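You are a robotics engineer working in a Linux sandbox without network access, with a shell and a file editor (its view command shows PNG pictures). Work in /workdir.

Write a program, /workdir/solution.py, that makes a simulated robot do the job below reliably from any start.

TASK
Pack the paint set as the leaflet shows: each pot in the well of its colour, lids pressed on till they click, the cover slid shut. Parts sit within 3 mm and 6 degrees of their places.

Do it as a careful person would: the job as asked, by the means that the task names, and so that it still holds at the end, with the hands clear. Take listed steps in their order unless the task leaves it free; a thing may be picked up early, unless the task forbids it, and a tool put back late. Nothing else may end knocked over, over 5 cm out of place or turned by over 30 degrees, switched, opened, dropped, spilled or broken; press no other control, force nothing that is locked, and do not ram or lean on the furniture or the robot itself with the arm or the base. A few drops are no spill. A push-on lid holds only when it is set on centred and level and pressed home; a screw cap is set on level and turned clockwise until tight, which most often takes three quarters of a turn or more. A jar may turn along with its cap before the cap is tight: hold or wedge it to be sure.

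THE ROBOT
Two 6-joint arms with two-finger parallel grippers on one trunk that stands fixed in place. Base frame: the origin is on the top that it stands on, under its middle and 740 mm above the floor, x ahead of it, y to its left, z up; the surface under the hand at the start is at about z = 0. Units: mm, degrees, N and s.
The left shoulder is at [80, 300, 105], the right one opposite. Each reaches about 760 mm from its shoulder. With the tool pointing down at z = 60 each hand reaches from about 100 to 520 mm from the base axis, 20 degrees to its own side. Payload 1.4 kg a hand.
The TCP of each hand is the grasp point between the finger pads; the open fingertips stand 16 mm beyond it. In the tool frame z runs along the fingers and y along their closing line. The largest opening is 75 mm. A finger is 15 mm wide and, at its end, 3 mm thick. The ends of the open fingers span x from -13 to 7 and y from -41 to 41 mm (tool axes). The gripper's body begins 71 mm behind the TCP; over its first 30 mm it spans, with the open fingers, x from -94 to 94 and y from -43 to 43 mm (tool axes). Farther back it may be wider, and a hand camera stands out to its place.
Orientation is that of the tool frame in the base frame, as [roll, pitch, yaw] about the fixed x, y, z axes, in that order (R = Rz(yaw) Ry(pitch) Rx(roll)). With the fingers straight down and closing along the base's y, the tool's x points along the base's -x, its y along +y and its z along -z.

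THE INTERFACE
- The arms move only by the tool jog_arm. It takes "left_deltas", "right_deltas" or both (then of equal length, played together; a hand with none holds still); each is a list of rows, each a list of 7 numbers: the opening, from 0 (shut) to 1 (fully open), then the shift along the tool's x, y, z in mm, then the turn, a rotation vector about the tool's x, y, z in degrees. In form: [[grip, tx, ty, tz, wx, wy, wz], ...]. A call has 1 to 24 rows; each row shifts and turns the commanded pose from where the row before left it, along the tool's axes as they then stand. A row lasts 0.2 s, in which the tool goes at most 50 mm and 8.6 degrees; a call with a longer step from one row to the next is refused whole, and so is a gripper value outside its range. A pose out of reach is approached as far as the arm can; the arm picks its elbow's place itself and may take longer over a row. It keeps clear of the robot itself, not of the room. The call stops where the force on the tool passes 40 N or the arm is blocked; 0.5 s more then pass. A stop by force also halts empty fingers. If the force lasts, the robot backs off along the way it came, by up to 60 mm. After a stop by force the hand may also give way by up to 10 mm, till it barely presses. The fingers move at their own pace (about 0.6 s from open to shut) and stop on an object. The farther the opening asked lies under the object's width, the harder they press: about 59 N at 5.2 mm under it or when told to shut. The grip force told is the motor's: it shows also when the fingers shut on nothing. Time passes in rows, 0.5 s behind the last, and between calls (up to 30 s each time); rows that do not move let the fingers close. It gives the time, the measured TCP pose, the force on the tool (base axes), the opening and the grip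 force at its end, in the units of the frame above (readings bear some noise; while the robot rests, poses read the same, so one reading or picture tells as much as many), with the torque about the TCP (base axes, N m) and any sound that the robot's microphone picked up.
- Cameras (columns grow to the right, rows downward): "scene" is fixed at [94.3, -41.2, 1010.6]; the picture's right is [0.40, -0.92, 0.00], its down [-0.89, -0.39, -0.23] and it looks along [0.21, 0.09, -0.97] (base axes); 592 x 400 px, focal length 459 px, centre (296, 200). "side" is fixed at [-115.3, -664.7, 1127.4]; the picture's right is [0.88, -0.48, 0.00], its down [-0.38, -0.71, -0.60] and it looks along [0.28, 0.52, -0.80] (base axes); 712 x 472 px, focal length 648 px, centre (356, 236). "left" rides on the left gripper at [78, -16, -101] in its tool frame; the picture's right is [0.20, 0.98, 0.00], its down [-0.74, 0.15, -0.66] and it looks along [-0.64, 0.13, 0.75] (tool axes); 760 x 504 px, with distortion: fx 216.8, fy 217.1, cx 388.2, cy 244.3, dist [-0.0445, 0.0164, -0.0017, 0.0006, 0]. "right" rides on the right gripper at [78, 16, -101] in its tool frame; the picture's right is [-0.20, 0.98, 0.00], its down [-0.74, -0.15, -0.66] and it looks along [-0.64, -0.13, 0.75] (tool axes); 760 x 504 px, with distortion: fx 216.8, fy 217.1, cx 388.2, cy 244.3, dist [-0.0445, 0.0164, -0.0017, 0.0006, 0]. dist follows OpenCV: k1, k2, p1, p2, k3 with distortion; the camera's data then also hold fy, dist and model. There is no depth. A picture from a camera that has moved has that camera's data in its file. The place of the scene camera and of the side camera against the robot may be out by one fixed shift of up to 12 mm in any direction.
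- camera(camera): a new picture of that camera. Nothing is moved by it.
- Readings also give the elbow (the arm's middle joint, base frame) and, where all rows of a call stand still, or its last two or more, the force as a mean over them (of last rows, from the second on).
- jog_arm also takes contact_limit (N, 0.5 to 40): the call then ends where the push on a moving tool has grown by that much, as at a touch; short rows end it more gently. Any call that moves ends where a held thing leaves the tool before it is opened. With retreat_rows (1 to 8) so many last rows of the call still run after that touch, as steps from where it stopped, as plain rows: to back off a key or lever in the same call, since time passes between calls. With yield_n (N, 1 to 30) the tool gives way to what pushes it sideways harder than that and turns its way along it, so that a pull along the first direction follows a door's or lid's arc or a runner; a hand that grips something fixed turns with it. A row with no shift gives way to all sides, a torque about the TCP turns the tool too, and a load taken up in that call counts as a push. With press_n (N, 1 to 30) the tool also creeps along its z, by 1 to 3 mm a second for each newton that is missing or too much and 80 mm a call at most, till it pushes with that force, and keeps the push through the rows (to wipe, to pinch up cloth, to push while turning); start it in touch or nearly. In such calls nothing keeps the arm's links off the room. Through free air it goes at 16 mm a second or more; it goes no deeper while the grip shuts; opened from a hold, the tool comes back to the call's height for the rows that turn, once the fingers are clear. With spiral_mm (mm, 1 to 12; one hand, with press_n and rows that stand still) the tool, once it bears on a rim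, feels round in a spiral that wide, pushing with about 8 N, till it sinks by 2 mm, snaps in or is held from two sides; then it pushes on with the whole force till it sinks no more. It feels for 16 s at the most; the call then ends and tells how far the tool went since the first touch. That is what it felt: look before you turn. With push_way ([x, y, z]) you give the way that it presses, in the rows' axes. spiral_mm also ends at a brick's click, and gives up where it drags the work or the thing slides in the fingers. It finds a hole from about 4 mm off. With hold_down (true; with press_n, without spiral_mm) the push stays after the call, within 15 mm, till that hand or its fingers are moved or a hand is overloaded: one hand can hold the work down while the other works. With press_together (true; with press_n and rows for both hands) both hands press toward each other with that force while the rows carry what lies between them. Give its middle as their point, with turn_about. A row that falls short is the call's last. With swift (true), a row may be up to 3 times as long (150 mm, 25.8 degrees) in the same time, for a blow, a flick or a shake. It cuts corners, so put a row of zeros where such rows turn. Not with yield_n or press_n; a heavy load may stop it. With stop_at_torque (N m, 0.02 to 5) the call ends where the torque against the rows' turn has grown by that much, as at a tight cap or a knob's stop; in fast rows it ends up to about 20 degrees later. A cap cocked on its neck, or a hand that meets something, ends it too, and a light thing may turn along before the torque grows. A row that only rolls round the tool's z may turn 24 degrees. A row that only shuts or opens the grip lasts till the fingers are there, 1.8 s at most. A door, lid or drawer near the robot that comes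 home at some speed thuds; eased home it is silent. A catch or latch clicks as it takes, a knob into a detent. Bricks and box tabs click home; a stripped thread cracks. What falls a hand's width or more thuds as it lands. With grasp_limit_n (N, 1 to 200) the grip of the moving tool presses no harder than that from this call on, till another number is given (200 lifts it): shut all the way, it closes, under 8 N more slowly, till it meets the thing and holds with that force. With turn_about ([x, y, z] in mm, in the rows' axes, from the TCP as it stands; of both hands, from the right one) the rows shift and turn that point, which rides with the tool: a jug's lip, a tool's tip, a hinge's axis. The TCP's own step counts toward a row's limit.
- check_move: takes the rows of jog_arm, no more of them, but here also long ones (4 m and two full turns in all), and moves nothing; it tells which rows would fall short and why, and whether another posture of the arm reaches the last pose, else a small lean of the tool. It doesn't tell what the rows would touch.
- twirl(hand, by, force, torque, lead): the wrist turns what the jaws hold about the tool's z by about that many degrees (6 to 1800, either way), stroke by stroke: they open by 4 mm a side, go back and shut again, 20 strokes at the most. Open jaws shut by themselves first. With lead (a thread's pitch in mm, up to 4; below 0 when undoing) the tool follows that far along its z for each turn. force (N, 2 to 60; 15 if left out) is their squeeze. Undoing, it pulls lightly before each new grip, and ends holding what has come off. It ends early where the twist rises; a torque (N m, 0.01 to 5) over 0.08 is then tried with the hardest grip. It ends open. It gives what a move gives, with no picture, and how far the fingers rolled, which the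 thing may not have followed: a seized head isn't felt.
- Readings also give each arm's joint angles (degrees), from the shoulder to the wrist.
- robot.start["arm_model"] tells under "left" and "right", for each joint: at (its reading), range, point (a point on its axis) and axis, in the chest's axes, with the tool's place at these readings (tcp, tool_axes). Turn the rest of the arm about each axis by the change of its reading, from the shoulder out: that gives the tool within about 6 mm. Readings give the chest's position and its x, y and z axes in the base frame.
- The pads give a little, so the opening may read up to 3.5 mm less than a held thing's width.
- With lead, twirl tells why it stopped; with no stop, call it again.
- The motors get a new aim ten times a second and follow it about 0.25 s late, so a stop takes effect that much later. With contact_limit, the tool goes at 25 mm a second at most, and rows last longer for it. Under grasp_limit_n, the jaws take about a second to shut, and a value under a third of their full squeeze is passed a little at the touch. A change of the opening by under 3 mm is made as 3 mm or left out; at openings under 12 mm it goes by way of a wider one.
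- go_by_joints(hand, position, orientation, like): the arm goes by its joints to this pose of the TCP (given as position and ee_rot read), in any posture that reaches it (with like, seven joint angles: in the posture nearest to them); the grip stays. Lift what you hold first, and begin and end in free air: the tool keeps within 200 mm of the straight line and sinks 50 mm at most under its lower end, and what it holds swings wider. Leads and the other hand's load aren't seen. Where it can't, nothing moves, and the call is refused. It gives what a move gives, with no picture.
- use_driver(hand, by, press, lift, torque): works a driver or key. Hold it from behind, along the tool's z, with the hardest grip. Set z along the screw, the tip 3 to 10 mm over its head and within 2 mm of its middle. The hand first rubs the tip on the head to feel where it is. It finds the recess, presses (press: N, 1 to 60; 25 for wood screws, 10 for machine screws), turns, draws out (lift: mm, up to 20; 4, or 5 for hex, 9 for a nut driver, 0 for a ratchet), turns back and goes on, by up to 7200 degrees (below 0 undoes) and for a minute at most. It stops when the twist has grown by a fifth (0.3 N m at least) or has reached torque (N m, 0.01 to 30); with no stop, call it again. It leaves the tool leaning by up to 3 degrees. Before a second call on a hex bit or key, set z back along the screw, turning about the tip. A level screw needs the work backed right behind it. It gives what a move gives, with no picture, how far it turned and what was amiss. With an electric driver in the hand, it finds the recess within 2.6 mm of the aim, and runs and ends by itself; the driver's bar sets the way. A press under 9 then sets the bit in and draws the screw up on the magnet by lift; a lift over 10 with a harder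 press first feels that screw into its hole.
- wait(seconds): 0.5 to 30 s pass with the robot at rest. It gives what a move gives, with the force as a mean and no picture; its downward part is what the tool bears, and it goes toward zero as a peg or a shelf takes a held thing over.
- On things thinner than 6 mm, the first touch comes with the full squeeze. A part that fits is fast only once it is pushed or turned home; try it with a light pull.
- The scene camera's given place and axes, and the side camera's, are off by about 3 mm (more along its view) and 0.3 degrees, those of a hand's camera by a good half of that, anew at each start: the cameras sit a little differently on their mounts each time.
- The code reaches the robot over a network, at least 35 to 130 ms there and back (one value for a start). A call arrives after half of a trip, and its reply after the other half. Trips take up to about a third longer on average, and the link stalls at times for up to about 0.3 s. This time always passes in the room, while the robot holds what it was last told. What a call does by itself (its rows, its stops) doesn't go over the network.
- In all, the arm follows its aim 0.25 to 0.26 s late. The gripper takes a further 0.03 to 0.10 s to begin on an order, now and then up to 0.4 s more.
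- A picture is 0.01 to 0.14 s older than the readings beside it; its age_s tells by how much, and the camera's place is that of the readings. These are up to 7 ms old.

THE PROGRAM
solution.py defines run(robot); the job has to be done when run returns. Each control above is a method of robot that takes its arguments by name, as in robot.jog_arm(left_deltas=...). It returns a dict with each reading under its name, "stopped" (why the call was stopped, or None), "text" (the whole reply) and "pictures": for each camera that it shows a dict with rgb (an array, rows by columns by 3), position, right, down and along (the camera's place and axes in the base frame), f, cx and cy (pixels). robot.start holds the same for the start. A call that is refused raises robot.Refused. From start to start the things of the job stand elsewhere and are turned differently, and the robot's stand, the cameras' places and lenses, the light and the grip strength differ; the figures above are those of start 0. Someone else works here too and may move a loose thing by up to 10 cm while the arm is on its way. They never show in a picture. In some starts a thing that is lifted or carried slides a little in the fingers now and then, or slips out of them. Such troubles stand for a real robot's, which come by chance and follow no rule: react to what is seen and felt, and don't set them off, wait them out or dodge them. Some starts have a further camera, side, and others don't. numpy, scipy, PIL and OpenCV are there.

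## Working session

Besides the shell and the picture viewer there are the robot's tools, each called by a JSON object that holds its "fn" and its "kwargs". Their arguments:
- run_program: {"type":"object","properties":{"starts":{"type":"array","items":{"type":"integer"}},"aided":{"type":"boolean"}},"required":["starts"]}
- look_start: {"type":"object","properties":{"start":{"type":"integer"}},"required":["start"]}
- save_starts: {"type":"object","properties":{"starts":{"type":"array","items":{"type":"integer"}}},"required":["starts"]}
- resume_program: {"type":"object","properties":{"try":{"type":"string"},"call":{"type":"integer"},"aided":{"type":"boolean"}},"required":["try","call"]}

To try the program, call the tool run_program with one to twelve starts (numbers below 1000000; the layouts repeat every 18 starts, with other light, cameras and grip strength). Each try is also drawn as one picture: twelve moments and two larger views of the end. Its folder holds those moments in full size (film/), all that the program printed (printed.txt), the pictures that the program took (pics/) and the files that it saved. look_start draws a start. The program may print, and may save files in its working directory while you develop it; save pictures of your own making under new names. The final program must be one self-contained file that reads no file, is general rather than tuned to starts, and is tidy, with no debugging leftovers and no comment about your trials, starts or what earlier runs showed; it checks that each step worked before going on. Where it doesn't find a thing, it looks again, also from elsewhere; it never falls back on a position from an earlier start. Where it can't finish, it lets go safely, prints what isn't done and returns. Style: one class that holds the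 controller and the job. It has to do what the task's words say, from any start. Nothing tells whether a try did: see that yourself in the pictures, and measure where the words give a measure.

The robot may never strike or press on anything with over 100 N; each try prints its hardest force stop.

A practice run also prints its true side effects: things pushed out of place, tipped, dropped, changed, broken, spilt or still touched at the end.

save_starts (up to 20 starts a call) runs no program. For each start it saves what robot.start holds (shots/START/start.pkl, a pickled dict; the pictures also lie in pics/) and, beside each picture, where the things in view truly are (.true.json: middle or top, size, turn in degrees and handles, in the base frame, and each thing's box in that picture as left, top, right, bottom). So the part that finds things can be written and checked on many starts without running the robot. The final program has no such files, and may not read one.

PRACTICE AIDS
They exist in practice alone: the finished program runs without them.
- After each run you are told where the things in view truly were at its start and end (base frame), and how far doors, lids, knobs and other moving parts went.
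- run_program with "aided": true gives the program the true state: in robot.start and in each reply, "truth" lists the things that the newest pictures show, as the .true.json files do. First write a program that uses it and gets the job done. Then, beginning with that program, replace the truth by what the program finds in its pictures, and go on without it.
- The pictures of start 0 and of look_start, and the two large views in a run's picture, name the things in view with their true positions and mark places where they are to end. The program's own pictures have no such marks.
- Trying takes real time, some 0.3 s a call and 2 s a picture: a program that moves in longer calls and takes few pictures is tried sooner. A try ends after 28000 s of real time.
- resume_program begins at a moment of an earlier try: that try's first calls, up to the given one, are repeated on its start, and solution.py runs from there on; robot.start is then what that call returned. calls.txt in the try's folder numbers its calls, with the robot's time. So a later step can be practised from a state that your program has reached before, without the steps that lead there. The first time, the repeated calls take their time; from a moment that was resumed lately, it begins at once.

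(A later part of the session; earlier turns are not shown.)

```bash
cd /workdir; cat src/p0*.py src/p1*.py src/p2*.py
```

```text
"""Packs the paint set: dividers, pots, brush, lids and cover, in the leaflet's order."""
from types import SimpleNamespace as Record

import cv2
import numpy as np
from scipy.ndimage import median_filter
from scipy.optimize import least_squares
from scipy.spatial import ConvexHull
from scipy.spatial.transform import Rotation


# ---------------------------------------------------------------- rigid motions

def turn(axis, degrees):
    """Rotation about axis 0, 1 or 2 as a 4 x 4 pose; an array of angles gives an array of poses."""
    angle = np.radians(degrees)
    i, j = (axis + 1) % 3, (axis + 2) % 3
    pose = np.tile(np.eye(4), np.shape(angle) + (1, 1))
    pose[..., i, i] = pose[..., j, j] = np.cos(angle)
    pose[..., j, i] = np.sin(angle)
    pose[..., i, j] = -np.sin(angle)
    return pose


def at(x=0.0, y=0.0, z=0.0, yaw=0.0):
    """Level pose, or poses, at a place."""
    x, y, z, yaw = np.broadcast_arrays(x, y, z, yaw)
    pose = turn(2, yaw)
    pose[..., :3, 3] = np.stack([x, y, z], -1)
    return pose


def motion(six):
    """Pose, or poses, from a shift in mm and a rotation vector in degrees."""
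    six = np.asarray(six, float)
    pose = at(six[..., 0], six[..., 1], six[..., 2])
    pose[..., :3, :3] = Rotation.from_rotvec(six[..., 3:], degrees=True).as_matrix()
    return pose


def six_of(pose):
    return np.concatenate([pose[..., :3, 3], Rotation.from_matrix(pose[..., :3, :3]).as_rotvec(degrees=True)], -1)


def inv(pose):
    return np.linalg.inv(pose)


def apply(pose, points):
    return np.asarray(points, float) @ np.swapaxes(pose[..., :3, :3], -1, -2) + pose[..., None, :3, 3]


def raised(pose, height):
    return at(z=height) @ pose


def spread_of(*sigmas):
    """Covariance of a pose from its uncertainty along and about three axes."""
    return np.diag(np.square(np.array(sigmas, float)))


def spread_at(pose, spread):
    """The same uncertainty, told for a frame that is fixed at pose in the first one."""
    rates = six_of(inv(pose) @ motion(np.eye(6) * 0.01) @ pose).T / 0.01
    return rates @ spread @ rates.T


def yaw_of(pose):
    return np.degrees(np.arctan2(pose[..., 1, 0], pose[..., 0, 0]))


def tilt_of(pose):
    return np.degrees(np.arccos(np.clip(pose[..., 2, 2], -1, 1)))


def levelled(pose, z=0.0):
    return at(pose[0, 3], pose[1, 3], z, yaw_of(pose))


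def gap(a, b):
    """Horizontal distance between poses."""
    return np.linalg.norm(a[..., :2, 3] - b[..., :2, 3], axis=-1)


def wrap(degrees):
    return (degrees + 180) % 360 - 180


def grid(*axes):
    return np.stack([g.ravel() for g in np.meshgrid(*axes, indexing="ij")], -1).astype(float)


# ---------------------------------------------------------------- arm kinematics

DOWN = np.diag([-1.0, 1.0, -1.0, 1.0])


def hold_at(x, y, z, heading, lean):
    """Tool pose that has its pads on a point; the camera looks along heading and the fingers lean that way."""
    return at(x, y, z, heading) @ DOWN @ turn(1, -np.asarray(lean, float)) @ at(z=-10)


def read_pose(reply, name):
    pose = at(*reply[name + "_position"])
    pose[:3, :3] = Rotation.from_euler("xyz", reply[name + "_ee_rot"], degrees=True).as_matrix()
    return pose


def arm_links(start, name):
    """Link lengths and joint ranges of an arm: a swivel, three hinges, a wrist swing and a roll."""
    model, chest, used = start["arm_model"][name], np.array(start["chest position"]), [0, 1, 3, 4, 5, 6]
    points, axes = np.array(model["point"])[used] + chest, np.array(model["axis"])[used]
    tool = at(*(model["tcp"] + chest))
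    tool[:3, :3] = Rotation.from_matrix(np.transpose(model["tool_axes"])).as_matrix()
    wrist = points[5] + axes[5] * ((points[4] - points[5]) @ axes[5])
    links = Record(base=points[0, :2], shoulder=(np.linalg.norm(points[1, :2] - points[0, :2]), points[1, 2]),
                   upper=np.linalg.norm(points[2] - points[1]), fore=np.linalg.norm(points[3] - points[2]),
                   drop=np.linalg.norm(wrist - points[3]), crank=apply(inv(tool), [wrist])[0])
    angles = joint_angles(links, tool)
    sense = np.sign([axes[0, 2], *axes[1:4, 1], axes[4, 0], axes[5, 2]])
    travel = np.array(model["range"])[used] - np.array(model["at"])[used, None]
    links.limits = np.sort(angles[:, None] + sense[:, None] * travel, axis=1)
    return links


def joint_frames(links, angles):
    """Poses of the shoulder, elbow, forearm's end, wrist and tool."""
    a = np.moveaxis(np.asarray(angles, float), -1, 0)
    shoulder = at(*links.base, 0, a[0]) @ at(links.shoulder[0], 0, links.shoulder[1]) @ turn(1, a[1])
    elbow = shoulder @ at(links.upper) @ turn(1, a[2])
    end = elbow @ at(links.fore) @ turn(1, a[3])
    wrist = end @ at(z=-links.drop) @ turn(0, a[4])
    return shoulder, elbow, end, wrist, wrist @ turn(2, a[5]) @ DOWN @ at(*-links.crank)


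def tool_pose(links, angles):
    return joint_frames(links, angles)[-1]


def joint_angles(links, pose):
    """Elbow-up joint angles in degrees for tool poses; NaN beyond the arm's length."""
    wrist = pose[..., :3, :3] @ links.crank + pose[..., :3, 3]
    dx, dy = wrist[..., 0] - links.base[0], wrist[..., 1] - links.base[1]
    swivel = np.arctan2(dy, dx)
    m = turn(2, -np.degrees(swivel)) @ pose @ DOWN
    pitch = np.arctan2(m[..., 0, 2], m[..., 2, 2])
    swing = np.arcsin(np.clip(-m[..., 1, 2], -1, 1))
    roll = np.arctan2(m[..., 1, 0], m[..., 1, 1])
    out = np.hypot(dx, dy) + links.drop * np.sin(pitch) - links.shoulder[0]
    up = wrist[..., 2] + links.drop * np.cos(pitch) - links.shoulder[1]
    cosine = (out ** 2 + up ** 2 - links.upper ** 2 - links.fore ** 2) / (2 * links.upper * links.fore)
    elbow = np.where(np.abs(cosine) < 1, np.arccos(np.clip(cosine, -1, 1)), np.nan)
    lift = -np.arctan2(up, out) - np.arctan2(links.fore * np.sin(elbow), links.upper + links.fore * np.cos(elbow))
    return np.degrees(np.stack([swivel, lift, elbow, pitch - lift - elbow, swing, roll], -1))


def room(links, angles):
    """Degrees left to the nearest joint limit, with a stretched elbow counted as one; negative when out of reach."""
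    low = np.maximum(links.limits[:, 0], [-180, -180, 12, -180, -180, -180])
    return np.nan_to_num(np.minimum(angles - low, links.limits[:, 1] - angles), nan=-99).min(-1)


def body_gap(links, angles):
    """Roughly how far the hand stays from where the robot stops short of its own upper arm, base plate and pole."""
    shoulder, *_, tool = joint_frames(links, angles)
    balls = np.array([(80, 20, -139, 20), (46, 13, -94, 17), (-9, 28, -13, 16), (-9, -28, -13, 16),
                      (-22, 43, -80, 28), (-22, -43, -80, 28), (-75, 0, -127, 62), (-46, 0, -247, 46)])
    centres = apply(tool, balls[:, :3] * (1, -np.sign(links.base[1]), 1))
    beside = apply(inv(shoulder), centres)
    x, y, z = np.moveaxis(centres, -1, 0)
    gaps = [np.linalg.norm(beside - np.clip(beside, 0, (links.upper, 0, 0)), axis=-1) - 50,
            np.max([np.abs(x - links.base[0]) - 40, np.abs(y - links.base[1]) - 100, z - 38], 0),
            np.hypot(x - 37 + 0.35 * z, y) - 29, np.maximum(np.hypot(x, y) - 51, z - 31)]
    return (np.min(gaps, 0) - balls[:, 3]).min(-1)


def bearing(links, pose):
    """Direction in degrees from an arm's base to a pose."""
    return np.degrees(np.arctan2(pose[..., 1, 3] - links.base[1], pose[..., 0, 3] - links.base[0]))


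def arc(links, start, goal, share, height, dip):
    """Tool poses on a way round the arm's base that rises by height and draws in by dip; a level load stays level."""
    ends = np.array([start, goal])
    swivel = bearing(links, ends)
    heading = np.degrees(np.arctan2(-ends[:, 0, 1], ends[:, 1, 1]))
    rest = inv(at(*ends[:, :3, 3].T, heading)) @ ends
    values = np.column_stack([swivel, np.linalg.norm(ends[:, :2, 3] - links.base, axis=1), ends[:, 2, 3],
                              wrap(heading - swivel)])
    swivel, radius, z, heading = (values[0] + np.outer(share, values[1] - values[0])).T
    bulge = np.minimum(1, 1.6 * np.sin(np.pi * share))
    radius = radius - bulge * np.clip(radius - 190, 0, dip)
    poses = at(*links.base, 0, swivel) @ at(radius, 0, z + bulge * height, heading)
    return poses @ rest[0] @ motion(np.outer(share, six_of(inv(rest[0]) @ rest[1])))


def sag(angles):
    """Degrees by which the links bend under their weight, unseen by the motors."""
    lift, fore, pitch = np.moveaxis(np.radians(np.cumsum(angles[..., 1:4], -1)), -1, 0)
    zero = np.zeros_like(lift)
    return np.stack([zero, np.cos(lift) + 0.25 * np.cos(fore) - 0.3 * np.sin(pitch),
                     0.25 * np.cos(fore) - 0.3 * np.sin(pitch), -0.7 * np.sin(pitch), zero, zero], -1)


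# ---------------------------------------------------------------- shapes

TABLE, WHITE, DARK, WOOD, BROWN, ORANGE, RED, YELLOW, GREEN, BLUE, PURPLE, OTHER, UNSEEN, AROUND = range(14)
PAINTS = {"red": RED, "yellow": YELLOW, "green": GREEN, "blue": BLUE}
FLOOR, WELL_FLOOR, LEDGE, SHELF, RIM = 10.0, 4.0, 29.0, 44.0, 53.0
WELL_X, WELL_Y = (-64.5, -21.5, 21.5, 64.5), 20.0
SLOT_X, SLOT_Y = (-43.0, 0.0, 43.0), -16.0
BRUSH_Y = -37.0


def solid(corners, colour=DARK):
    """Convex body; a face is a row of outward normal and offset."""
    corners = np.asarray(corners, float)
    return Record(corners=corners, faces=np.unique(ConvexHull(corners).equations.round(6), axis=0), colour=colour)


def box(xs, ys, zs, colour=WOOD):
    return solid(grid(xs, ys, zs), colour)


def circle(radius, z, count=14):
    return apply(turn(2, np.arange(count) * 360 / count), [[radius, 0, z]])[:, 0]


def drum(radius, low, high, colour, top_radius=None):
    return solid(np.vstack([circle(radius, low), circle(top_radius or radius, high)]), colour)


def moved(pose, solids):
    back = inv(pose)
    return [Record(corners=apply(pose, s.corners), faces=s.faces @ back, colour=s.colour) for s in solids]


def line(*corners, step=4.0):
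    """Edge samples along a polyline: rows of a point, the stretch it stands for, and a radius (0 for a sharp edge)."""
    rows = []
    for a, b in zip(np.array(corners[:-1], float), np.array(corners[1:], float)):
        length = np.linalg.norm(b - a)
        count = max(2, round(length / step))
        rows += [[*(a + (b - a) * (k + 0.5) / count), *(b - a) / count, 0.0] for k in range(count)]
    return np.array(rows)


def ring(radius, z, count=36):
    points = circle(radius, z, count)
    return np.column_stack([points, np.cross([0, 0, 2 * np.pi / count], points), np.zeros(count)])


def flanks(radius, low, high, step=2.5):
    """Samples of the two outlines of a cylinder about z, which depend on where it is seen from."""
    rows = line((0, 0, low), (0, 0, high), step=step)
    return np.vstack([rows + np.eye(7)[6] * side * radius for side in (-1, 1)])


def moved_edges(pose, edges):
    return np.column_stack([apply(pose, edges[:, :3]), edges[:, 3:6] @ pose[:3, :3].T, edges[:, 6]])


def shape_of(solids, edges, colour, period):
    """A model: period is the turn in degrees after which it looks the same, 0 for a round thing."""
    corners = np.vstack([s.corners for s in solids])
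    return Record(solids=solids, edges=np.vstack(edges), colour=colour, period=period,
                  low=corners.min(0), high=corners.max(0))


def case_shape():
    """The case: x points to its open end and y to the side of the wells."""
    solids = [box((-88, 88), (-58, 58), (0, FLOOR)), box((-95, -88), (-65, 65), (0, RIM)),
              box((88, 95), (-62, 62), (0, SHELF))]
    edges = [line((66, -65, RIM), (-95, -65, RIM), (-95, 65, RIM), (66, 65, RIM), (66, 57.8, RIM), (-87.8, 57.8, RIM),
                  (-87.8, -57.8, RIM), (66, -57.8, RIM), (66, -65, RIM)),
             line((66, -57.8, SHELF), (87.85, -57.8, SHELF), (87.85, 57.8, SHELF), (66, 57.8, SHELF)),
             line((95, -60, SHELF), (95, 60, SHELF)),
             line((-95, -65, 0), (95, -65, 0), (95, 65, 0), (-95, 65, 0), (-95, -65, 0), step=8)]
    for s in (-1, 1):
        solids += [box((-95, 66), (s * 58, s * 65), (0, RIM)), box((66, 95), (s * 58, s * 62), (0, SHELF)),
                   box((66, 95), (s * 62, s * 65), (0, 49)), box((-88, 88), (s * 55, s * 58), (0, LEDGE)),
                   box((s * 85, s * 88), (-58, 58), (0, LEDGE))]
        edges += [line((68, s * y, 49.1), (95, s * y, 49.1)) for y in (62.1, 65)]
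        edges += [line((s * 95, y, 2), (s * 95, y, SHELF), step=7) for y in (-65, 65)]
        for z in (FLOOR, LEDGE):
            edges += [line((x - 17, s * 54.9, z), (x + 17, s * 54.9, z), step=6) for x in WELL_X]
            edges += [line((s * 84.9, a, z), (s * 84.9, b, z), step=6) for a, b in ((-50, -20), (-12, 50))]
        for side in (-2.3, 2.3):
            edges += [line((x + side, s * 54.9, 12), (x + side, s * 54.9, 27)) for x in SLOT_X]
            edges += [line((s * 84.9, SLOT_Y + side, 12), (s * 84.9, SLOT_Y + side, 27))]
    for x, colour in zip(WELL_X, PAINTS.values()):
        solids += moved(at(x, WELL_Y), [drum(15, FLOOR - 1, FLOOR + 0.1, colour)])
        edges += [moved_edges(at(x, WELL_Y), ring(15.7, FLOOR, 24))]
    return shape_of(solids, edges, WOOD, 360)


def divider_shape(half, notches, colour):
    """A strip along x; a notch in its top is given by its middle and its half width."""
    stops = [-half] + [x + s * wide for x, wide in notches for s in (-1, 1)] + [half]
    solids = [box(span, (-2, 2), (0, 11 if k % 2 else 22), colour) for k, span in enumerate(zip(stops, stops[1:]))]
    edges = [line((s * half, y, 2), (s * half, y, 22), step=2) for s in (-1, 1) for y in (-2.1, 2.1)]
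    for a, b in zip(stops[::2], stops[1::2]):
        edges += [line((a, y, 22), (b, y, 22), step=3) for y in (-2.15, 2.15)]
        edges += [line((x, -1.5, 22), (x, 1.5, 22), step=0.7) for x in (a, b)]
    return shape_of(solids, edges, colour, 180 if len(notches) > 1 else 360)


def rack_shape():
    """The plate that holds the dividers; its origin lies under the long one."""
    outline = line((-97, -116, 10), (97, -116, 10), (97, 12, 10), (-97, 12, 10), (-97, -116, 10), step=5)
    return shape_of([box((-97, 97), (-116, 12), (0, 10), BROWN)], [outline], BROWN, 360)


def pot_shape(colour):
    solids = [drum(15, 0, 25, colour), drum(14.2, 25, 31.1, WHITE), drum(12.5, 31, 32, colour)]
    edges = [ring(15, 0), ring(14.25, 24.8), ring(14.45, 31.1), ring(12.55, 32), flanks(15, 2, 23)]
    return shape_of(solids, edges, colour, 0)


def lid_shape():
    return shape_of([drum(16, 0, 10, WHITE)], [ring(16.05, 0), ring(16.05, 10, 48), flanks(16, 1, 9)], WHITE, 0)


def brush_shape():
    """The brush lies along x with its bristles ahead."""
    lying = at(z=6) @ turn(1, 90)
    solids = [drum(5.8, -75, 28.5, PURPLE), drum(5.6, 28.5, 50.5, OTHER), drum(5.8, 50.5, 76, WOOD, 2.5)]
    edges = [flanks(5.9, -69, 49, 3), ring(5.9, 28.5, 20), ring(5.8, 50.5, 20), ring(3.8, -75.5, 16), ring(1.8, 75.5, 8)]
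    return shape_of(moved(lying, solids), [moved_edges(lying, e) for e in edges], PURPLE, 360)


def cover_shape():
    solids = [box((-93, 93), (-61, 61), (0, 3.8)), box((-6.2, 6.2), (-20, 20), (3.8, 19))]
    canopy = [(-50 + 31 * np.cos(a), 11 + 24 * np.sin(a), z) for a in np.linspace(0, np.pi, 7) for z in (3, 3.9)]
    solids += [solid(apply(at(yaw=yaw), canopy), RED) for yaw in (0, 180)]
    edges = [line(*[(x * a, y * b, z) for a, b in ((1, 1), (-1, 1), (-1, -1), (1, -1), (1, 1))], step=3)
             for x, y, z in ((93, 61, 3.8), (93, 61, 0), (6.4, 20.1, 19))]
    return shape_of(solids, edges, WOOD, 180)


def leaflet_shape():
    """The leaflet leans back from its foot, which runs along y."""
    corners = [(0, -212, 0), (0, 212, 0), (140, 212, 264), (140, -212, 264)]
    board = solid(corners + [(x + 3, y, z) for x, y, z in corners], WHITE)
    prop = solid(np.array(corners + [(200, -212, 0), (200, 212, 0)]) * (1, 0.9, 1), OTHER)
    return shape_of([board, *moved(at(2), [prop])], [line(*corners, corners[0], step=6)], WHITE, 360)


def bench_solids():
    """What stands round the rack, in its frame: the brush rest, the side table, and the other kit with its leaflet."""
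    return [box((-124, -96), (-301, -203), (0, 4), OTHER), box((-124, -96), (-301, -290), (0, 21), OTHER),
            box((-124, -96), (-214, -203), (0, 21), OTHER), box((-500, 500), (-1400, -772), (0, 150), OTHER),
            box((-125, 110), (125, 460), (0, 36), OTHER), box((-125, 110), (450, 900), (0, 125), OTHER),
            *moved(at(190, 310), leaflet_shape().solids)]


def stand_solids(bases):
    """The camera pole and the feet of the arms."""
    solids = [drum(48, 0, 70, OTHER), solid(np.vstack([circle(27, 60), circle(27, 600) - (180, 0, 0)]), OTHER)]
    for base in bases:
        solids += moved(at(*base), [box((-37, 37), (-101, 101), (0, 4), OTHER), drum(42, 0, 140, OTHER)])
    return solids


def arm_solids(frames):
    """Ample hulls of an arm's upper arm, forearm and hand."""
    shoulder, elbow, end, _, tool = frames
    knob = grid((-48, 48), (-48, 48), (-48, 48))
    hand = np.vstack([grid((-95, 105), (-60, 60), (-60, -140)), grid((-15, 10), (-45, 45), [16])])
    return [solid(np.vstack([apply(a, knob), apply(b, points)]), OTHER)
            for a, b, points in ((shoulder, elbow, knob), (elbow, end, knob), (end, tool, hand))]


def finger_shape(width):
    """The two fingers in the tool frame at an opening."""
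    solids, edges = [], []
    for s in (-1, 1):
        y = s * width / 2
        solids += [solid([(x, y + s * thick, z) for z, xs, most in ((16, (-7, 7), 2.5), (-57, (-56, 7), 22))
                          for x in xs for thick in (0, most)])]
        edges += [line((8, y + s * 1.2, 12), (6.4, y + s * 9.8, -22), step=2),
                  line((-9.5, y, 12), (-31.5, y, -22), step=2)]
    return shape_of(solids, edges, DARK, 360)


def hand_balls(width):
    """Centres in the tool frame and radii of balls that fill the fingers, palm, camera and wrist, at openings."""
    balls = [(x, s * thick / 2, z, thick / 2, s / 2)
             for z, back, thick in ((15, -6, 2.5), (8, -11, 3.5), (0, -17, 5), (-10, -23, 7), (-22, -30, 10), (-38, -38, 17))
             for x in np.linspace(back, 7 - thick / 2, 3) for s in (-1, 1)]
    balls += [(x, y, -80, 24, 0) for x in (-70, -40, -10) for y in (-38, 0, 38)]
    balls += [(45, 0, -115, 24, 0), (82, -16, -115, 26, 0), (82, 16, -115, 26, 0)]
    balls = np.array(balls + [(-44, 0, z, 46, 0) for z in (-125, -165, -205, -245)])
    return balls[:, :3] + np.multiply.outer(width, np.outer(balls[:, 4], (0, 1, 0))), balls[:, 3]


def block_of(shape, pose):
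    """A block a little larger than a shape at a pose."""
    return moved(pose, [box(*zip(shape.low - 3, shape.high + (3, 3, 0)))])[0]


def footprint(shape):
    """Points that fill a shape's outline just above the table."""
    return grid(*[np.linspace(a, b, int((b - a) / 35) + 2) for a, b in zip(shape.low[:2], shape.high[:2])], [3])


def joined(shape, parts):
    """A shape together with other shapes at poses in its frame."""
    solids = shape.solids + [s for other, pose in parts for s in moved(pose, other.solids)]
    edges = [shape.edges] + [moved_edges(pose, other.edges) for other, pose in parts]
    return shape_of(solids, edges, shape.colour, shape.period)


def entry_depths(eye, rays, solids, shrink=0.0):
    """For each solid and ray, how many ray lengths from the eye the ray enters it; infinity where it misses."""
    depths = np.full((len(solids) + 1, len(rays)), np.inf)
    for row, body in zip(depths, solids):
        rate = rays @ body.faces[:, :3].T + 1e-12
        crossing = -(body.faces @ [*eye, 1] + shrink) / rate
        enter, leave = np.where(rate < 0, crossing, 0).max(1), np.where(rate > 0, crossing, np.inf).min(1)
        row[enter < leave] = enter[enter < leave]
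    return depths


def hidden(eye, points, solids):
    return entry_depths(eye, points - eye, solids, 0.3).min(0) < 1


def clearance(points, solids, within=40.0):
    """Distance of points from the nearest solid, negative inside; capped at within."""
    flat = points.reshape(-1, 3)
    least = np.full(len(flat), within)
    for body in solids:
        near = np.flatnonzero(((flat > body.corners.min(0) - within) & (flat < body.corners.max(0) + within)).all(1))
        least[near] = np.minimum(least[near], (flat[near] @ body.faces[:, :3].T + body.faces[:, 3]).max(1))
    return least.reshape(points.shape[:-1])
```

```bash
cd /workdir; sed -n 205,420p src/p4_robot.py
```

```text
        if thing.holder:
            return None if thing.holder.pose is None else thing.holder.pose @ thing.seat
        return thing.pose

    def shape(self, thing):
        """A thing's shape with all that it holds."""
        return joined(thing.shape, [(part.shape, part.seat) for part in self.parts if part.holder is thing])

    def standing(self, *ignored):
        """The things that are known to stand on the table or in one another."""
        ignored = [thing for thing in [*ignored, *(arm.load for arm in self.arms)] if thing]
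        return [t for t in [self.case, self.rack] + self.parts if self.place_of(t) is not None
                and not any(other is t or other is t.holder for other in ignored)]

    def obstacles(self, *ignored):
        things = [solid for t in self.standing(*ignored) for solid in moved(self.place_of(t), t.shape.solids)]
        return self.stand + self.bench + things

    def taken_room(self, *ignored):
        """Blocks within which no further thing can stand."""
        return self.stand + self.bench + [block_of(t.shape, t.pose) for t in self.standing(*ignored) if not t.holder]

    # ------------------------------------------------------------ looking

    def look(self, arm):
        picture = self.robot.camera(camera=arm.name)["pictures"][arm.name]
        tool = self.tool(arm)
        view = view_of(picture, tool @ arm.lens, moved(tool, finger_shape(self.opening(arm)).solids + [PALM]))
        view.tool, view.arm, view.angles, view.range = tool, arm, self.read_angles(arm), 420
        view.hiding = moved(tool @ arm.in_hand, arm.load.shape.solids) if arm.load else []
        return view

    def look_from_above(self):
        picture = self.robot.camera(camera="scene")["pictures"]["scene"]
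        view = view_of(picture, self.scene_shift @ camera_pose(picture))
        view.range = np.inf
        view.hiding = [solid for arm in self.arms for solid in arm_solids(joint_frames(arm.links, self.angles(arm)))]
        return view

    def locate(self, views, thing, least):
        """Takes a thing's place from the first picture that shows it surely, or else from the best one."""
        shape, blockers, best = self.shape(thing), self.taken_room(thing), (least, None)
        for view in views:
            near = lambda points: np.linalg.norm(points - view.eye, axis=1) < view.range
            best = max([best] + find(view, shape, blockers + view.hiding, near), key=lambda entry: entry[0])
            if best[0] > SURE[thing.kind]:
                if thing.kind in ("rack", "case", "cover"):
                    best = 1, fit_edges(view, shape, best[1], spread_of(3, 3, 3, 0.2, 0.2, 2), view.hiding).pose
                break
        thing.pose = None if best[1] is None else levelled(best[1])
        return best[1] is not None

    def furnish(self, view):
        """Places the fixtures by the rack, and finds the leaflet that leans somewhere behind it."""
        shape, spread = leaflet_shape(), spread_of(12, 16, 4, 0.3, 0.5, 2)
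        fits = [fit_edges(view, shape, self.rack.pose @ at(x, y), spread, view.hiding)
                for x, y in grid(range(190, 291, 25), range(-350, -130, 35))]
        leaflet = levelled(max(fits, key=lambda fit: fit.score).pose) @ at(-4)
        self.bench = moved(self.rack.pose, bench_solids()) + moved(leaflet, shape.solids)

    def survey(self):
        """Finds the things on the table, with the arms swung aside in turn; their cameras fill in what stays hidden."""
        loose = sorted((part for part in self.parts if not part.holder), key=lambda part: part.kind != "cover")
        missing = [self.rack] * (self.rack.pose is None) + [self.case] + loose
        overviews, close_views = [], []
        for outward in (90, 15, 130, 55, -30):
            for arm in self.arms:
                self.park(arm, outward)
            if not overviews:
                for thing in missing:
                    thing.pose = None
            overviews.append(self.look_from_above())
            for fresh in ([], self.arms):
                close_views += [self.look(arm) for arm in fresh if missing]
                while missing and self.locate(overviews + close_views, missing[0], SURE[missing[0].kind]):
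                    if missing.pop(0) is self.rack:
                        self.furnish(overviews[0])
            if not missing:
                break
        for thing in missing:
            if self.locate(overviews + close_views, thing, 0.62) and thing is self.rack:
                self.furnish(overviews[0])
        for arm in self.arms:
            self.park(arm)
        self.working = None

    def spot(self, view, thing, error):
        """Measures a thing that stands within about error mm of where it is believed, and tells if it is there."""
        shape, slant = self.shape(thing), 0.7 if view.arm.calibrated else 3.0
        spread = spread_of(error, error, min(error, 6 * slant), slant, slant, 0.3 * error * bool(shape.period))
        prior = thing.pose
        if thing.kind in ("pot", "lid", "brush"):
            prior, spread[2, 2] = levelled(thing.pose), (2.0 if thing.kind == "brush" else 0.8) ** 2
        blockers = view.hiding + [solid for solid in self.obstacles(thing) if solid.colour != OTHER]
        starts = [None] + ([fit_colours(view, shape, prior, spread, blockers)[0]] if error > 4 else [])
        fit = max((fit_edges(view, shape, prior, spread, blockers, start) for start in starts), key=lambda f: f.score)
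        if fit.count < (150 if thing is self.case else 30) or fit.share < (0.68 if thing is self.case else 0.55):
            return False
        thing.pose = fit.pose
        if thing.kind in ("case", "cover", "rack") and np.trace(fit.spread[3:, 3:]) < 0.1:
            self.sightings.append(Record(arm=view.arm, thing=thing.name, angles=view.angles, seen=inv(view.tool) @ fit.pose))
        return True

    def seek(self, view, thing, error):
        """Measures a thing, and searches round its place if it has been moved."""
        if self.spot(view, thing, error):
            return True
        before, blockers = thing.pose, view.hiding + self.taken_room(thing)
        near = lambda points: np.linalg.norm(points[:, :2] - before[:2, 3], axis=1) < 140
        for score, thing.pose in find(view, self.shape(thing), blockers, near):
            if score > 0.6 and self.spot(view, thing, 8):
                return True
        thing.pose = before
        return False

    def measure(self, view, thing, error):
        """Measures a thing that has to be in the picture, and tells how many mm its ends lie from where they were."""
        before = thing.pose
        if not self.seek(view, thing, error):
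            self.lost = True
            raise RuntimeError(f"the {thing.name} is not where it was")
        ends = [thing.shape.low, thing.shape.high]
        after = min(stances(thing, thing.pose), key=lambda pose: abs(wrap(yaw_of(pose) - yaw_of(before))))
        return np.linalg.norm((apply(after, ends) - apply(before, ends))[:, :2], axis=1).max()

    def calibrate_camera(self, arm):
        """Finds where the hand's camera truly sits from how it sees the fingers."""
        pose, spread = np.eye(4), spread_of(1.6, 1.6, 2.0, 0.05, 0.05, 0.05)
        for width in (50.0, FULL_WIDTH):
            self.set_fingers(arm, width)
            picture = self.robot.camera(camera=arm.name)["pictures"][arm.name]
            view = view_of(picture, inv(read_pose(self.reply, arm.name)) @ camera_pose(picture))
            fit = fit_edges(view, finger_shape(self.opening(arm)), pose, spread)
            pose, spread = fit.pose, fit.spread
        arm.lens = inv(pose) @ view.pose

    def calibrate_joints(self, arm):
        """Finds the joints' offsets from an arm's sightings: things stand level on the table and seldom move."""
        sightings = [s for s in self.sightings if s.arm is arm]
        angles, seen = np.array([s.angles + sag(s.angles) for s in sightings]), np.array([s.seen for s in sightings])

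        def misfit(offsets):
            poses = tool_pose(arm.links, angles + offsets) @ seen
            steps = six_of(inv(poses[:-1]) @ poses[1:])[:, [0, 1, 5]] / (1.5, 1.5, 0.35)
            level = np.column_stack([poses[:, 2, 3], np.degrees(poses[:, :2, 2]) / 0.3])
            return np.concatenate([steps.ravel(), level.ravel(), (offsets - USUAL_OFFSETS) / OFFSET_SPREAD])

        for loss in ("soft_l1", "cauchy"):
            arm.offsets = least_squares(misfit, arm.offsets, loss=loss, f_scale=1.5).x
        self.case.pose = levelled(tool_pose(arm.links, angles[-1] + arm.offsets) @ seen[-1])

    def calibrate(self, arm):
        """Looks at the case from several postures to learn how the arm's readings are off."""
        self.calibrate_camera(arm)
        for short, heading, lean, height in ((230, 0, 30, 150), (110, 45, 15, 130), (20, 85, 10, 115), (0, 0, 30, 130),
                                             (20, -85, 10, 115), (110, -45, 15, 130), (70, 0, 0, 115)):
            distance = np.linalg.norm(self.case.pose[:2, 3] - arm.links.base)
            goals = at(*arm.links.base, 0, bearing(arm.links, self.case.pose)) @ hold_at(
                np.clip(distance - short, 150, 350 + 3 * lean) + np.array([0, 30, -30, 60, -60]), 0, height, heading, lean)
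            easy = self.ease(arm, goals[:, None], FULL_WIDTH + 30, self.obstacles()) > 0.2
            if easy.any():
                self.travel(arm, goals[easy][0])
                self.case.pose = levelled(self.case.pose)
                self.seek(self.look(arm), self.case, 14)
        if sum(s.arm is arm for s in self.sightings) < 3:
            self.lost = True
            raise RuntimeError(f"the {arm.name} hand's camera does not find the case")
        self.calibrate_joints(arm)
        arm.calibrated = True

    def align_overview(self):
        """Shifts the fixed camera and all that it has found so that it sees the case where the hand does."""
        self.park(self.working)
        by_hand = self.case.pose
        if self.locate([self.look_from_above()], self.case, SURE["case"]) and gap(self.case.pose, by_hand) < 35:
            self.scene_shift = at(*(by_hand - self.case.pose)[:2, 3])
            self.bench = moved(self.scene_shift, self.bench)
            for thing in self.standing():
                thing.pose = None if thing.holder else self.scene_shift @ thing.pose
        else:
            self.case.pose = by_hand

    # ------------------------------------------------------------ planning

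    def ease(self, arm, tools, widths, solids):
        """How easily an arm goes through rows of tool poses among solids: 1 is at ease, 0.1 tight and 0 impossible."""
        grade = lambda margin, *marks: np.interp(margin, marks, (0, 0.1, 1))
        angles = joint_angles(arm.links, tools) - arm.offsets
        ease = grade(room(arm.links, angles).min(-1), 2, 5, 20)
        fit = ease > 0
        if fit.any():
            centres, radii = hand_balls(np.broadcast_to(widths, fit.shape)[fit, None])
            free = (clearance(apply(tools[fit], centres), solids, 55) - radii - 0.08 * radii * (radii > 15)).min((1, 2))
            ease[fit] = np.min([ease[fit], grade(free, -4, 0.5, 4.5), grade(body_gap(arm.links, angles[fit]).min(1), -3, 6, 18)], 0)
        return ease

    def merits(self, arm, thing, tools, airborne, widths, solids):
        """Ease of handling a thing, for each way and hold; at the first poses of a way the thing itself needs room."""
        merits = self.ease(arm, tools, widths, solids)
        fit = merits > 0
        if fit.any():
            loads = (tools[:, :, :airborne] @ inv(thing.holds)[:, None])[fit]
            free = clearance(apply(loads, thing.shape.edges[::6, :3]), solids, 15).min((1, 2))
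            merits[fit] = np.minimum(merits[fit], np.clip((free - 2) / 5, 0, 1))
        return merits

    def table_merits(self, thing, pose):
        """Merits of taking a thing from a pose or leaving it there, for each arm, stance and hold."""
        grips = stances(thing, pose)[:, None] @ thing.holds @ thing.asides
        tools, solids = np.stack([hover(grips, CRUISE), hover(grips, 44), grips], 2), self.obstacles(thing, thing.holder)
        return np.array([self.merits(arm, thing, tools, 2, thing.openings, solids)
                         * (1 - np.abs(wrap(yaw_of(grips @ DOWN) - bearing(arm.links, pose))) / 900) for arm in self.arms])

    def case_merits(self, part, pose, solids):
        """Merits of bringing a part home in the case at a pose, for each arm, way and hold."""
        tools = levelled(pose) @ part.ways[:, None] @ part.holds[:, None]
```

```bash
cd /workdir; cat src/p3*.py; cat w/dev3.py; cat w/mk.sh; cat w/none.py; cat w/show.py
```

```text
# ---------------------------------------------------------------- pictures

def camera_pose(picture):
    pose = at(*picture["position"])
    pose[:3, :3] = Rotation.from_matrix(np.column_stack([picture[k] for k in ("right", "down", "along")])).as_matrix()
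    return pose


def view_of(picture, pose, hand=()):
    """A picture with its camera's pose and a colour label for each pixel; the solids in hand are masked out."""
    rgb = np.asarray(picture["rgb"], np.float32)
    shift = 0.0 if "dist" in picture else -0.5
    view = Record(pose=pose, eye=pose[:3, 3], rgb=cv2.GaussianBlur(rgb, (0, 0), 0.7), size=np.array(rgb.shape[1::-1]),
                  focal=np.array([picture["f"], picture.get("fy", picture["f"])]),
                  centre=np.array([picture["cx"], picture["cy"]]) + shift,
                  dist=np.array(picture.get("dist", np.zeros(5)), float))
    mask = np.zeros(rgb.shape[:2], np.uint8)
    for body in hand:
        cv2.fillConvexPoly(mask, cv2.convexHull(project(view, body.corners)[0].round().astype(np.int32)), 1)
    labels, view.light = colour_labels(view)
    view.labels = np.where(cv2.dilate(mask, np.ones((5, 5))), UNSEEN, labels).astype(np.uint8)
    return view


def project(view, points):
    """Pixels of points in the base frame, and whether they lie in the picture."""
    local = (points - view.eye) @ view.pose[:3, :3]
    depth = np.maximum(local[..., 2], 1.0)
    x, y = np.clip(local[..., 0] / depth, -3, 3), np.clip(local[..., 1] / depth, -3, 3)
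    k1, k2, p1, p2, k3 = view.dist
    r2 = x * x + y * y
    gain = 1 + r2 * (k1 + r2 * (k2 + r2 * k3))
    bent = x * gain + 2 * p1 * x * y + p2 * (r2 + 2 * x * x), y * gain + 2 * p2 * x * y + p1 * (r2 + 2 * y * y)
    pixels = np.stack(bent, -1) * view.focal + view.centre
    return pixels, (local[..., 2] > 10) & (r2 < 4.5) & ((pixels > 2) & (pixels < view.size - 3)).all(-1)


def colours_at(view, points):
    """Colour labels and brightness at points in the base frame."""
    pixels, inside = project(view, points)
    columns, rows = np.moveaxis(np.where(inside[..., None], pixels + 0.5, 0).astype(int), -1, 0)
    return np.where(inside, view.labels[rows, columns], UNSEEN), view.light[rows, columns]


def colour_labels(view):
    """Colour classes and brightness after a white balance on the grey table; white counts as table here."""
    pixels, inside = project(view, grid(range(0, 480, 6), range(-600, 500, 6), [0]))
    samples = view.rgb[pixels[inside, 1].astype(int), pixels[inside, 0].astype(int)]
    samples = samples[(np.ptp(samples, axis=1) < 0.2 * samples.max(1)) & (samples.max(1) > 70)]
    grey = np.median(samples, 0) if len(samples) > 30 else np.full(3, 135.0)
    hue, sat, value = cv2.split(cv2.cvtColor(view.rgb / grey.astype(np.float32), cv2.COLOR_RGB2HSV))
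    neutral = (sat < 0.2) | (sat * value < 0.07)
    rules = [(neutral & (value > 0.42), TABLE), (neutral, DARK),
             ((hue < 11) | (hue > 335), RED), ((hue < 26.5) & (sat > 0.52), ORANGE),
             ((hue < 26.5) & (value < 0.75), BROWN), ((hue < 39) | ((hue < 65) & (sat < 0.4)), WOOD),
             (hue < 65, YELLOW), (hue < 150, GREEN), (hue < 195, OTHER), (hue < 245, BLUE), (hue < 310, PURPLE)]
    return np.select(*zip(*rules), OTHER), value


def swatches(shape, eye):
    """What colours a shape shows to an eye in its own frame: points, labels, and a table that scores what is seen."""
    random = np.random.default_rng(0)
    aims = [random.uniform(shape.low - (7, 7, 0), shape.high + (7, 7, 0), (260, 3))]
    aims += [random.dirichlet(np.full(len(s.corners), 0.3), 14) @ s.corners
             for s in shape.solids if s.colour != shape.colour]
    aims += [random.uniform(shape.low, shape.high, (40, 3)) * keep + bound * (1 - keep) + out * (1 - keep)
             for keep in 1 - np.eye(3)[:2] for bound, out in ((shape.low, -4), (shape.high, 4))]
    rays = np.vstack(aims) - eye
    depths = entry_depths(eye, rays, shape.solids)
    hit = np.isfinite(depths.min(0))
    colours = np.array([s.colour for s in shape.solids] + [AROUND])
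    labels = np.where(hit, colours[depths.argmin(0)], AROUND)
    points = eye + rays * np.where(hit, depths.min(0), 1.0)[:, None]
    scores = np.eye(AROUND + 1)
    scores[AROUND] = 0.6
    scores[AROUND, [TABLE, shape.colour]] = 1.0, 0.0
    scores[:, [DARK, UNSEEN]] = 0.45
    return points[labels != OTHER], labels[labels != OTHER], scores


def colour_match(view, poses, points, labels, scores):
    """How well poses agree with the picture's colours, from 0 to 1; white is what outshines the table around."""
    seen, light = colours_at(view, apply(poses, points))
    ground = (seen == TABLE) & (labels == AROUND)
    level = ((light * ground).sum(-1, keepdims=True) + 1) / (ground.sum(-1, keepdims=True) + 1)
    seen = np.where((seen == TABLE) & (light > 1.17 * level), WHITE, seen)
    weights = np.bincount(labels)[labels] ** -0.6
    return scores[labels, seen] @ weights / weights.sum()


def best_offset(score, spread, rounds, count):
    """Cross-entropy search for the offset with the highest score, starting from a normal spread about zero."""
    random, mean, cov = np.random.default_rng(0), np.zeros(len(spread)), spread
    for _ in range(rounds):
        trials = random.multivariate_normal(mean, cov, count, method="eigh")
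        elite = trials[np.argsort(score(trials))[-count // 10:]]
        mean, cov = elite.mean(0), 0.8 * np.cov(elite.T) + 0.2 * cov
    return mean


def fit_colours(view, shape, pose, spread, blockers=()):
    """The pose near a given one that best matches the picture's colours, and its score."""
    for scale in (1.0, 0.15):
        points, labels, scores = swatches(shape, apply(inv(pose), [view.eye])[0])
        free = ~hidden(view.eye, apply(pose, points), blockers)
        if free.sum() < 20:
            return pose, 0.0
        match = lambda poses: colour_match(view, poses, points[free], labels[free], scores)
        pose = pose @ motion(best_offset(lambda six: match(pose @ motion(six)), spread * scale, 6, 160))
    return pose, np.interp(free[labels != AROUND].mean(), (0, 0.95), (0.45, match(pose)))


def find(view, shape, blockers, allowed):
    """The best few upright places on the table for a shape, as (score, pose); allowed filters points in the base frame."""
    size = shape.high - shape.low
    cell = np.clip(size[:2].mean() / 8, 5, 18)
    xs, ys = np.arange(-60, 640, cell), np.arange(-900, 620, cell)
    seeds = grid(xs, ys, [size[2] * 0.8])
    seen, light = colours_at(view, seeds)
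    if shape.colour == WHITE:
        level = median_filter(light.reshape(len(xs), len(ys)), 11).ravel()
        seen = np.where((seen == TABLE) & (light > 1.15 * level), WHITE, seen)
    free = lambda points: allowed(points) & (clearance(points, blockers) > 1) & ~hidden(view.eye, points, blockers)
    seeds = seeds[seen == shape.colour]
    seeds = seeds[free(seeds)]
    if not len(seeds):
        return []
    seeds = seeds[::len(seeds) // 1200 + 1]
    poses = at(seeds[:, :1], seeds[:, 1:2], 0, np.arange(0, shape.period or 1, 12)).reshape(-1, 4, 4)
    points, labels, scores = swatches(shape, np.array([0, 0, 3000.0]))
    score = np.concatenate([colour_match(view, part, points[::2], labels[::2], scores)
                            for part in np.array_split(poses, len(poses) // 1500 + 1)])
    found = []
    while len(found) < 4 and score.max() > 0.4:
        best = poses[score.argmax()]
        pose, value = fit_colours(view, shape, best, spread_of(cell, cell, 0, 0, 0, 7 * bool(shape.period)), blockers)
        found += [(value, pose)] * bool(free(raised(pose, size[2] * 0.8)[None, :3, 3])[0])
        score[(gap(poses, best) < 0.7 * size[:2].max()) & (np.abs(wrap(yaw_of(poses) - yaw_of(best))) < 40)] = 0
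    return sorted(found, key=lambda entry: -entry[0])


def visible_edges(view, shape, pose, blockers):
    """Edge samples that the camera can see: points and stretches in the shape's frame."""
    eye = apply(inv(pose), [view.eye])[0]
    points, stretch, radius = shape.edges[:, :3], shape.edges[:, 3:6], shape.edges[:, 6:]
    along = stretch / np.linalg.norm(stretch, axis=1, keepdims=True)
    across = np.cross(along, eye - points)
    distance = np.linalg.norm(across, axis=1, keepdims=True) + 1e-9
    across, share = across / distance, np.clip(radius / distance, -1, 1)
    points = points + radius * (across * np.sqrt(1 - share ** 2) + np.cross(across, along) * share)
    placed = apply(pose, points)
    seen = ~hidden(eye, points, shape.solids) & ~hidden(view.eye, placed, blockers) & (colours_at(view, placed)[0] != UNSEEN)
    seen &= distance[:, 0] > 0.25 * np.linalg.norm(eye - points, axis=1)
    return points[seen], stretch[seen]


def edge_profiles(view, pose, points, stretch, offsets):
    """For each edge sample: the colour contrast across it at pixel offsets, its rate with the pose, and its weight."""
    pixels = project(view, apply(pose, points))[0]
    tangent = (project(view, apply(pose, points + 0.1 * stretch))[0] - pixels) * 10
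    length = np.linalg.norm(tangent, axis=1) + 1e-9
    tangent /= length[:, None]
    normal = tangent[:, ::-1] * (-1, 1)
    rates = ((project(view, apply(pose @ motion(np.eye(6) * 0.01), points))[0] - pixels) * normal).sum(-1).T / 0.01
    steps = np.concatenate([[offsets[0] - 0.5], offsets, [offsets[-1] + 0.5]])
    maps = [(pixels[:, None] + steps[:, None] * normal[:, None] + side * tangent[:, None]).astype(np.float32)
            for side in (-1.2, 0, 1.2)]
    colour = np.mean([cv2.remap(view.rgb, m, None, cv2.INTER_CUBIC, borderMode=cv2.BORDER_REPLICATE) for m in maps], 0)
    weights = np.minimum(length / 2.5, 1)
    return np.linalg.norm(colour[:, 2:] - colour[:, :-2], axis=2), rates, weights * min(1, 80 / weights.sum())


def snap_to_edges(view, shape, pose, prior, trust, blockers):
    """Draws a pose onto the nearest edges in the picture, held back by the prior pose."""
    offsets = np.arange(-6, 7) / 2
    fit = Record(pose=prior, spread=inv(trust), count=0, share=0.0, score=-np.inf)
    for _ in range(3):
        points, stretch = visible_edges(view, shape, pose, blockers)
        if len(points) < 12:
            return fit
        contrast, rates, worth = edge_profiles(view, pose, points, stretch, offsets)
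        left, middle, right = contrast[:, :-2], contrast[:, 1:-1], contrast[:, 2:]
        peaks = (middle >= left) & (middle > right) & (middle > 4)
        index = np.arange(len(points)), (peaks * np.minimum(middle, 25) * np.exp(-offsets[1:-1] ** 2 / 4)).argmax(1)
        a, b, c = left[index], middle[index], right[index]
        miss = offsets[1:-1][index[1]] + np.clip(0.25 * (a - c) / np.minimum(a - 2 * b + c, -1e-6), -0.5, 0.5)
        six, away = np.zeros(6), six_of(inv(prior) @ pose)
        for _ in range(5):
            weights = worth * peaks[index] * b / (b + 6) / (0.3 ** 2 + 0.5 * (miss - rates @ six) ** 2)
            normal = trust + rates.T @ (weights[:, None] * rates)
            six = np.linalg.solve(normal, rates.T @ (weights * miss) - trust @ away)
        pose, miss = pose @ motion(six), miss - rates @ six
    score = 3 * worth @ (peaks[index] * b / (b + 12) * np.exp(-miss ** 2)) - 0.5 * (six + away) @ trust @ (six + away)
    share = np.average(peaks[index] & (np.abs(miss) < 0.8), weights=worth)
    return Record(pose=pose, spread=inv(normal), count=len(points), share=share, score=score)


def fit_edges(view, shape, prior, spread, blockers=(), start=None):
    """Pose of a shape from its edges, given a prior pose and its covariance in mm and degrees along the shape's axes.

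    The result holds the pose, its covariance, the number of edge samples in sight and the share of them found.
    """
    trust = inv(spread + 1e-6 * np.eye(6))
    pose, roam = (prior, spread) if start is None else (start, inv(trust + np.diag([0.1, 0.1, 0.1, 0.3, 0.3, 0.3])))
    starts = [pose]
    points, stretch = visible_edges(view, shape, pose, blockers)
    if len(points) >= 12:
        contrast, rates, worth = edge_profiles(view, pose, points, stretch, np.arange(-32, 33) / 2)
        strength = cv2.GaussianBlur(contrast / (contrast + 12), (0, 0), 1.0, sigmaY=0.01)
        rows, away = np.arange(len(points)), six_of(inv(prior) @ pose)

        def score(six):
            columns = np.clip(six @ rates.T * 2 + 32.5, 0, 64).astype(int)
            return 3 * strength[rows, columns] @ worth - 0.5 * ((six + away) @ trust * (six + away)).sum(1)

        starts += [pose @ motion(best_offset(score, roam * scale, 10, 600)) for scale in (1.0, 0.3)]
    return max((snap_to_edges(view, shape, pose, prior, trust, blockers) for pose in starts), key=lambda fit: fit.score)
import pickle,traceback,time,zlib,base64
np.set_printoptions(suppress=True,precision=1,linewidth=200)
LOG=[];MOVES=[];STATES={};VIEWS=[];CUR=Record(n=0,quiet=False)
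_fit_edges=fit_edges
def fit_edges(view,shape,pose,spread,blockers=(),start=None):
    f=_fit_edges(view,shape,pose,spread,blockers,start)
    LOG.append(dict(n=CUR.n,pose=view.pose,tool=getattr(view,'tool',None),w=getattr(view,'w',None),shape=shape,prior=pose,spread=spread,blockers=blockers,start=start,fit=f))
    return f
_print=print; OUT=open('dev.txt','w')
def say(*a): _print(CUR.n,*a,file=OUT,flush=True)
def print(*a): _print(CUR.n,*a); say('>>',*a)
class Tap:
    def __init__(s,r): s.r=r; s.start=r.start; s.Refused=r.Refused
    def __getattr__(s,k):
        def f(**kw):
            CUR.n+=1; r=getattr(s.r,k)(**kw)
            if r.get('stopped') or 'out of reach' in r['text'] or r.get('heard'):
                say('  !!',k,r.get('stopped'),r.get('heard'),[l for l in r['text'].split('\n') if 'out of reach' in l])
            if 'truth' in r and k=='camera': CUR.truth=r['truth']
            return r
        return f
def P3(p): return None if p is None else np.array([*p[:3,3],yaw_of(p)]).round().astype(int)
class Dev(Packer):
    def jog(s,arm,steps,**o):
        Packer.jog(s,arm,steps,**o); MOVES.append(dict(n=CUR.n,h=arm.name,cmd=arm.command,o=o,r={k:v for k,v in s.reply.items() if k not in('pictures','truth')}))
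    def mark(s,tag):
        d={k:v for k,v in s.__dict__.items() if k!='robot'}; d['reply']={k:v for k,v in s.reply.items() if k not in('pictures','truth')}
        STATES[CUR.n]=zlib.compress(pickle.dumps(d)); say('# mark',tag)
    def look(s,arm):
        v=Packer.look(s,arm); v.w=s.opening(arm); VIEWS.append(dict(n=CUR.n,pose=v.pose,hiding=v.hiding,tool=v.tool,w=v.w)); return v
    def look_from_above(s):
        v=Packer.look_from_above(s); VIEWS.append(dict(n=CUR.n,pose=v.pose,hiding=v.hiding)); return v
    def locate(s,views,thing,least):
        r=Packer.locate(s,views,thing,least); say('  locate',thing.name,len(views),least,P3(thing.pose)); return r
    def calibrate(s,arm):
        Packer.calibrate(s,arm); say('calibrated',arm.name,arm.offsets,arm.lens[:3,3],sum(x.arm is arm for x in s.sightings))
    def align_overview(s):
        Packer.align_overview(s); say('shift',s.scene_shift[:2,3])
    def spot(s,view,thing,error):
        b=thing.pose; n=len(LOG); f=Packer.spot(s,view,thing,error); g=max((l['fit'] for l in LOG[n:]),key=lambda f:f.score)
        if not f or thing is not s.case or np.abs(six_of(inv(b)@g.pose)).max()>3: say('  spot',thing.name,'OK' if f else 'FAIL',g.count,round(g.share,2),six_of(inv(b)@g.pose),'z',g.pose[2,3].round(1))
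        return f
    def watch_load(s,view,blockers=()):
        b=view.arm.taken; Packer.watch_load(s,view,blockers); f,g=LOG[-2]['fit'],LOG[-1]['fit']
        s.lastload=(f.count,round(float(f.share),2),six_of(inv(b)@view.arm.in_hand),'slid %.0f'%(g.score-f.score),'w',s.opening(view.arm))
        if not len(blockers): say('  load',*s.lastload)
    def where(s,arm):
        w=arm.load.ways[:,-1]; m=[s.miss(arm,h) for h in w]; return min(m,key=lambda x:abs(x[5]))
    def watch(s,arm,*a):
        n=len(LOG); p=Packer.watch(s,arm,*a); g=LOG[-3]['fit']; say('  watch',s.where(arm),'case',g.count,round(g.share,2),round(p,1),'| load',*s.lastload,'trim',arm.trim); return p
    def push(s,arm,*a,**k):
        Packer.push(s,arm,*a,**k); say('  push',s.where(arm),'F',s.reply[arm.name+'_force'])
    def wiggle(s,arm,*a):
        Packer.wiggle(s,arm,*a); say('  wiggle',a[1:],s.where(arm),'F',s.reply[arm.name+'_force'])
    def carry_out(s,p):
        say('==',p.thing.name,p.arm.name,'lean',LEANS[p.hold%len(LEANS)],'hold',p.hold//len(LEANS),'val %.2f'%p.value,'from',P3(s.place_of(p.thing)),'goal',P3(p.goal),'case',P3(s.case.pose))
        Packer.carry_out(s,p)
    def pack(s,part):
        if part.holder is s.case: return True
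        s.mark(part.name); return Packer.pack(s,part)
    def prepare(s):
        if not s.resumed: Packer.prepare(s)
def run(robot):
    t0=time.time()
    if 'STATE' in globals():
        s=Dev.__new__(Dev); s.__dict__.update(pickle.loads(zlib.decompress(base64.b64decode(STATE[1])))); s.robot=Tap(robot); CUR.n=STATE[0]; s.resumed=True
        for a,b in zip(s.parts,paint_set()): a.__dict__.update({k:v for k,v in b.__dict__.items() if k not in('pose','holder','seat')})
    else: s=Dev(Tap(robot)); s.resumed=False
    try: main(s)
    except Exception: print(traceback.format_exc())
    finally:
        pickle.dump(dict(log=LOG,moves=MOVES,states=STATES,views=VIEWS,sightings=s.sightings,arms=[(a.offsets,a.lens) for a in s.arms]),open('log.pkl','wb')); print('real %.0f'%(time.time()-t0))
def main(s): s.work()
#!/bin/sh
# mk.sh exp.py [run call]
cd /workdir; cat src/p[0-9]*.py w/dev3.py w/$1 > solution.py
if [ -n "$2" ]; then python - "$2" "$3" >> solution.py <<'P'
import sys,glob,pickle,base64
r=glob.glob('/workdir/runs/'+sys.argv[1]+'*')[0]; n=int(sys.argv[2])
print('STATE=(%d,%r)'%(n,base64.b64encode(pickle.load(open(r+'/log.pkl','rb'))['states'][n])))
P
fi
python -c "import ast;ast.parse(open('/workdir/solution.py').read())"
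from lib import *
# usage: show.py run n1,n2,.. [scale] [box]
def picof(run,n):
    ns=[int(l.split()[0]) for l in open(run+'/calls.txt') if l.strip().endswith('camera')]
    fs=sorted([f for f in glob.glob(run+'/pics/*.png') if '/000_' not in f],key=lambda f:int(f.split('/')[-1].split('_')[0]))
    return pic(fs[ns.index(n)-len(ns)][:-4])
def getview(run,e):
    p=picof(run,e['n'])
    hand=moved(e['tool'],finger_shape(e['w']).solids+[box((-62,12),(-62,62),(-95,-55))]) if e['tool'] is not None else ()
    return view_of(p,e['pose'],hand),p
def rundir(r): return glob.glob(f'/workdir/runs/{r}*')[0] if '_' not in r else f'/workdir/runs/{r}'
if __name__=='__main__':
    run=rundir(sys.argv[1]); L=pickle.load(open(run+'/log.pkl','rb'))['log']; ims=[]
    s=float(sys.argv[3]) if len(sys.argv)>3 else 1.5; box_=eval(sys.argv[4]) if len(sys.argv)>4 else (170,0,590,340)
    for n in map(int,sys.argv[2].split(',')):
        es=[e for e in L if e['n']==n]
        if not es:
            p=picof(run,n); im=overlay(view_of(p,camera_pose(p)),[],s,box_,rgb=p['rgb'],gamma=.8)
        else:
            v,p=getview(run,es[0]); im=overlay(v,[(e['shape'],e['fit'].pose,e['blockers']) for e in es],s,box_,rgb=p['rgb'],gamma=.8)
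        cv2.putText(im,str(n),(4,16),0,.6,(0,255,0),2); ims.append(im)
    montage(ims,'m.png',max(1,min(len(ims),int(1900/ims[0].shape[1]))),1,False)
```

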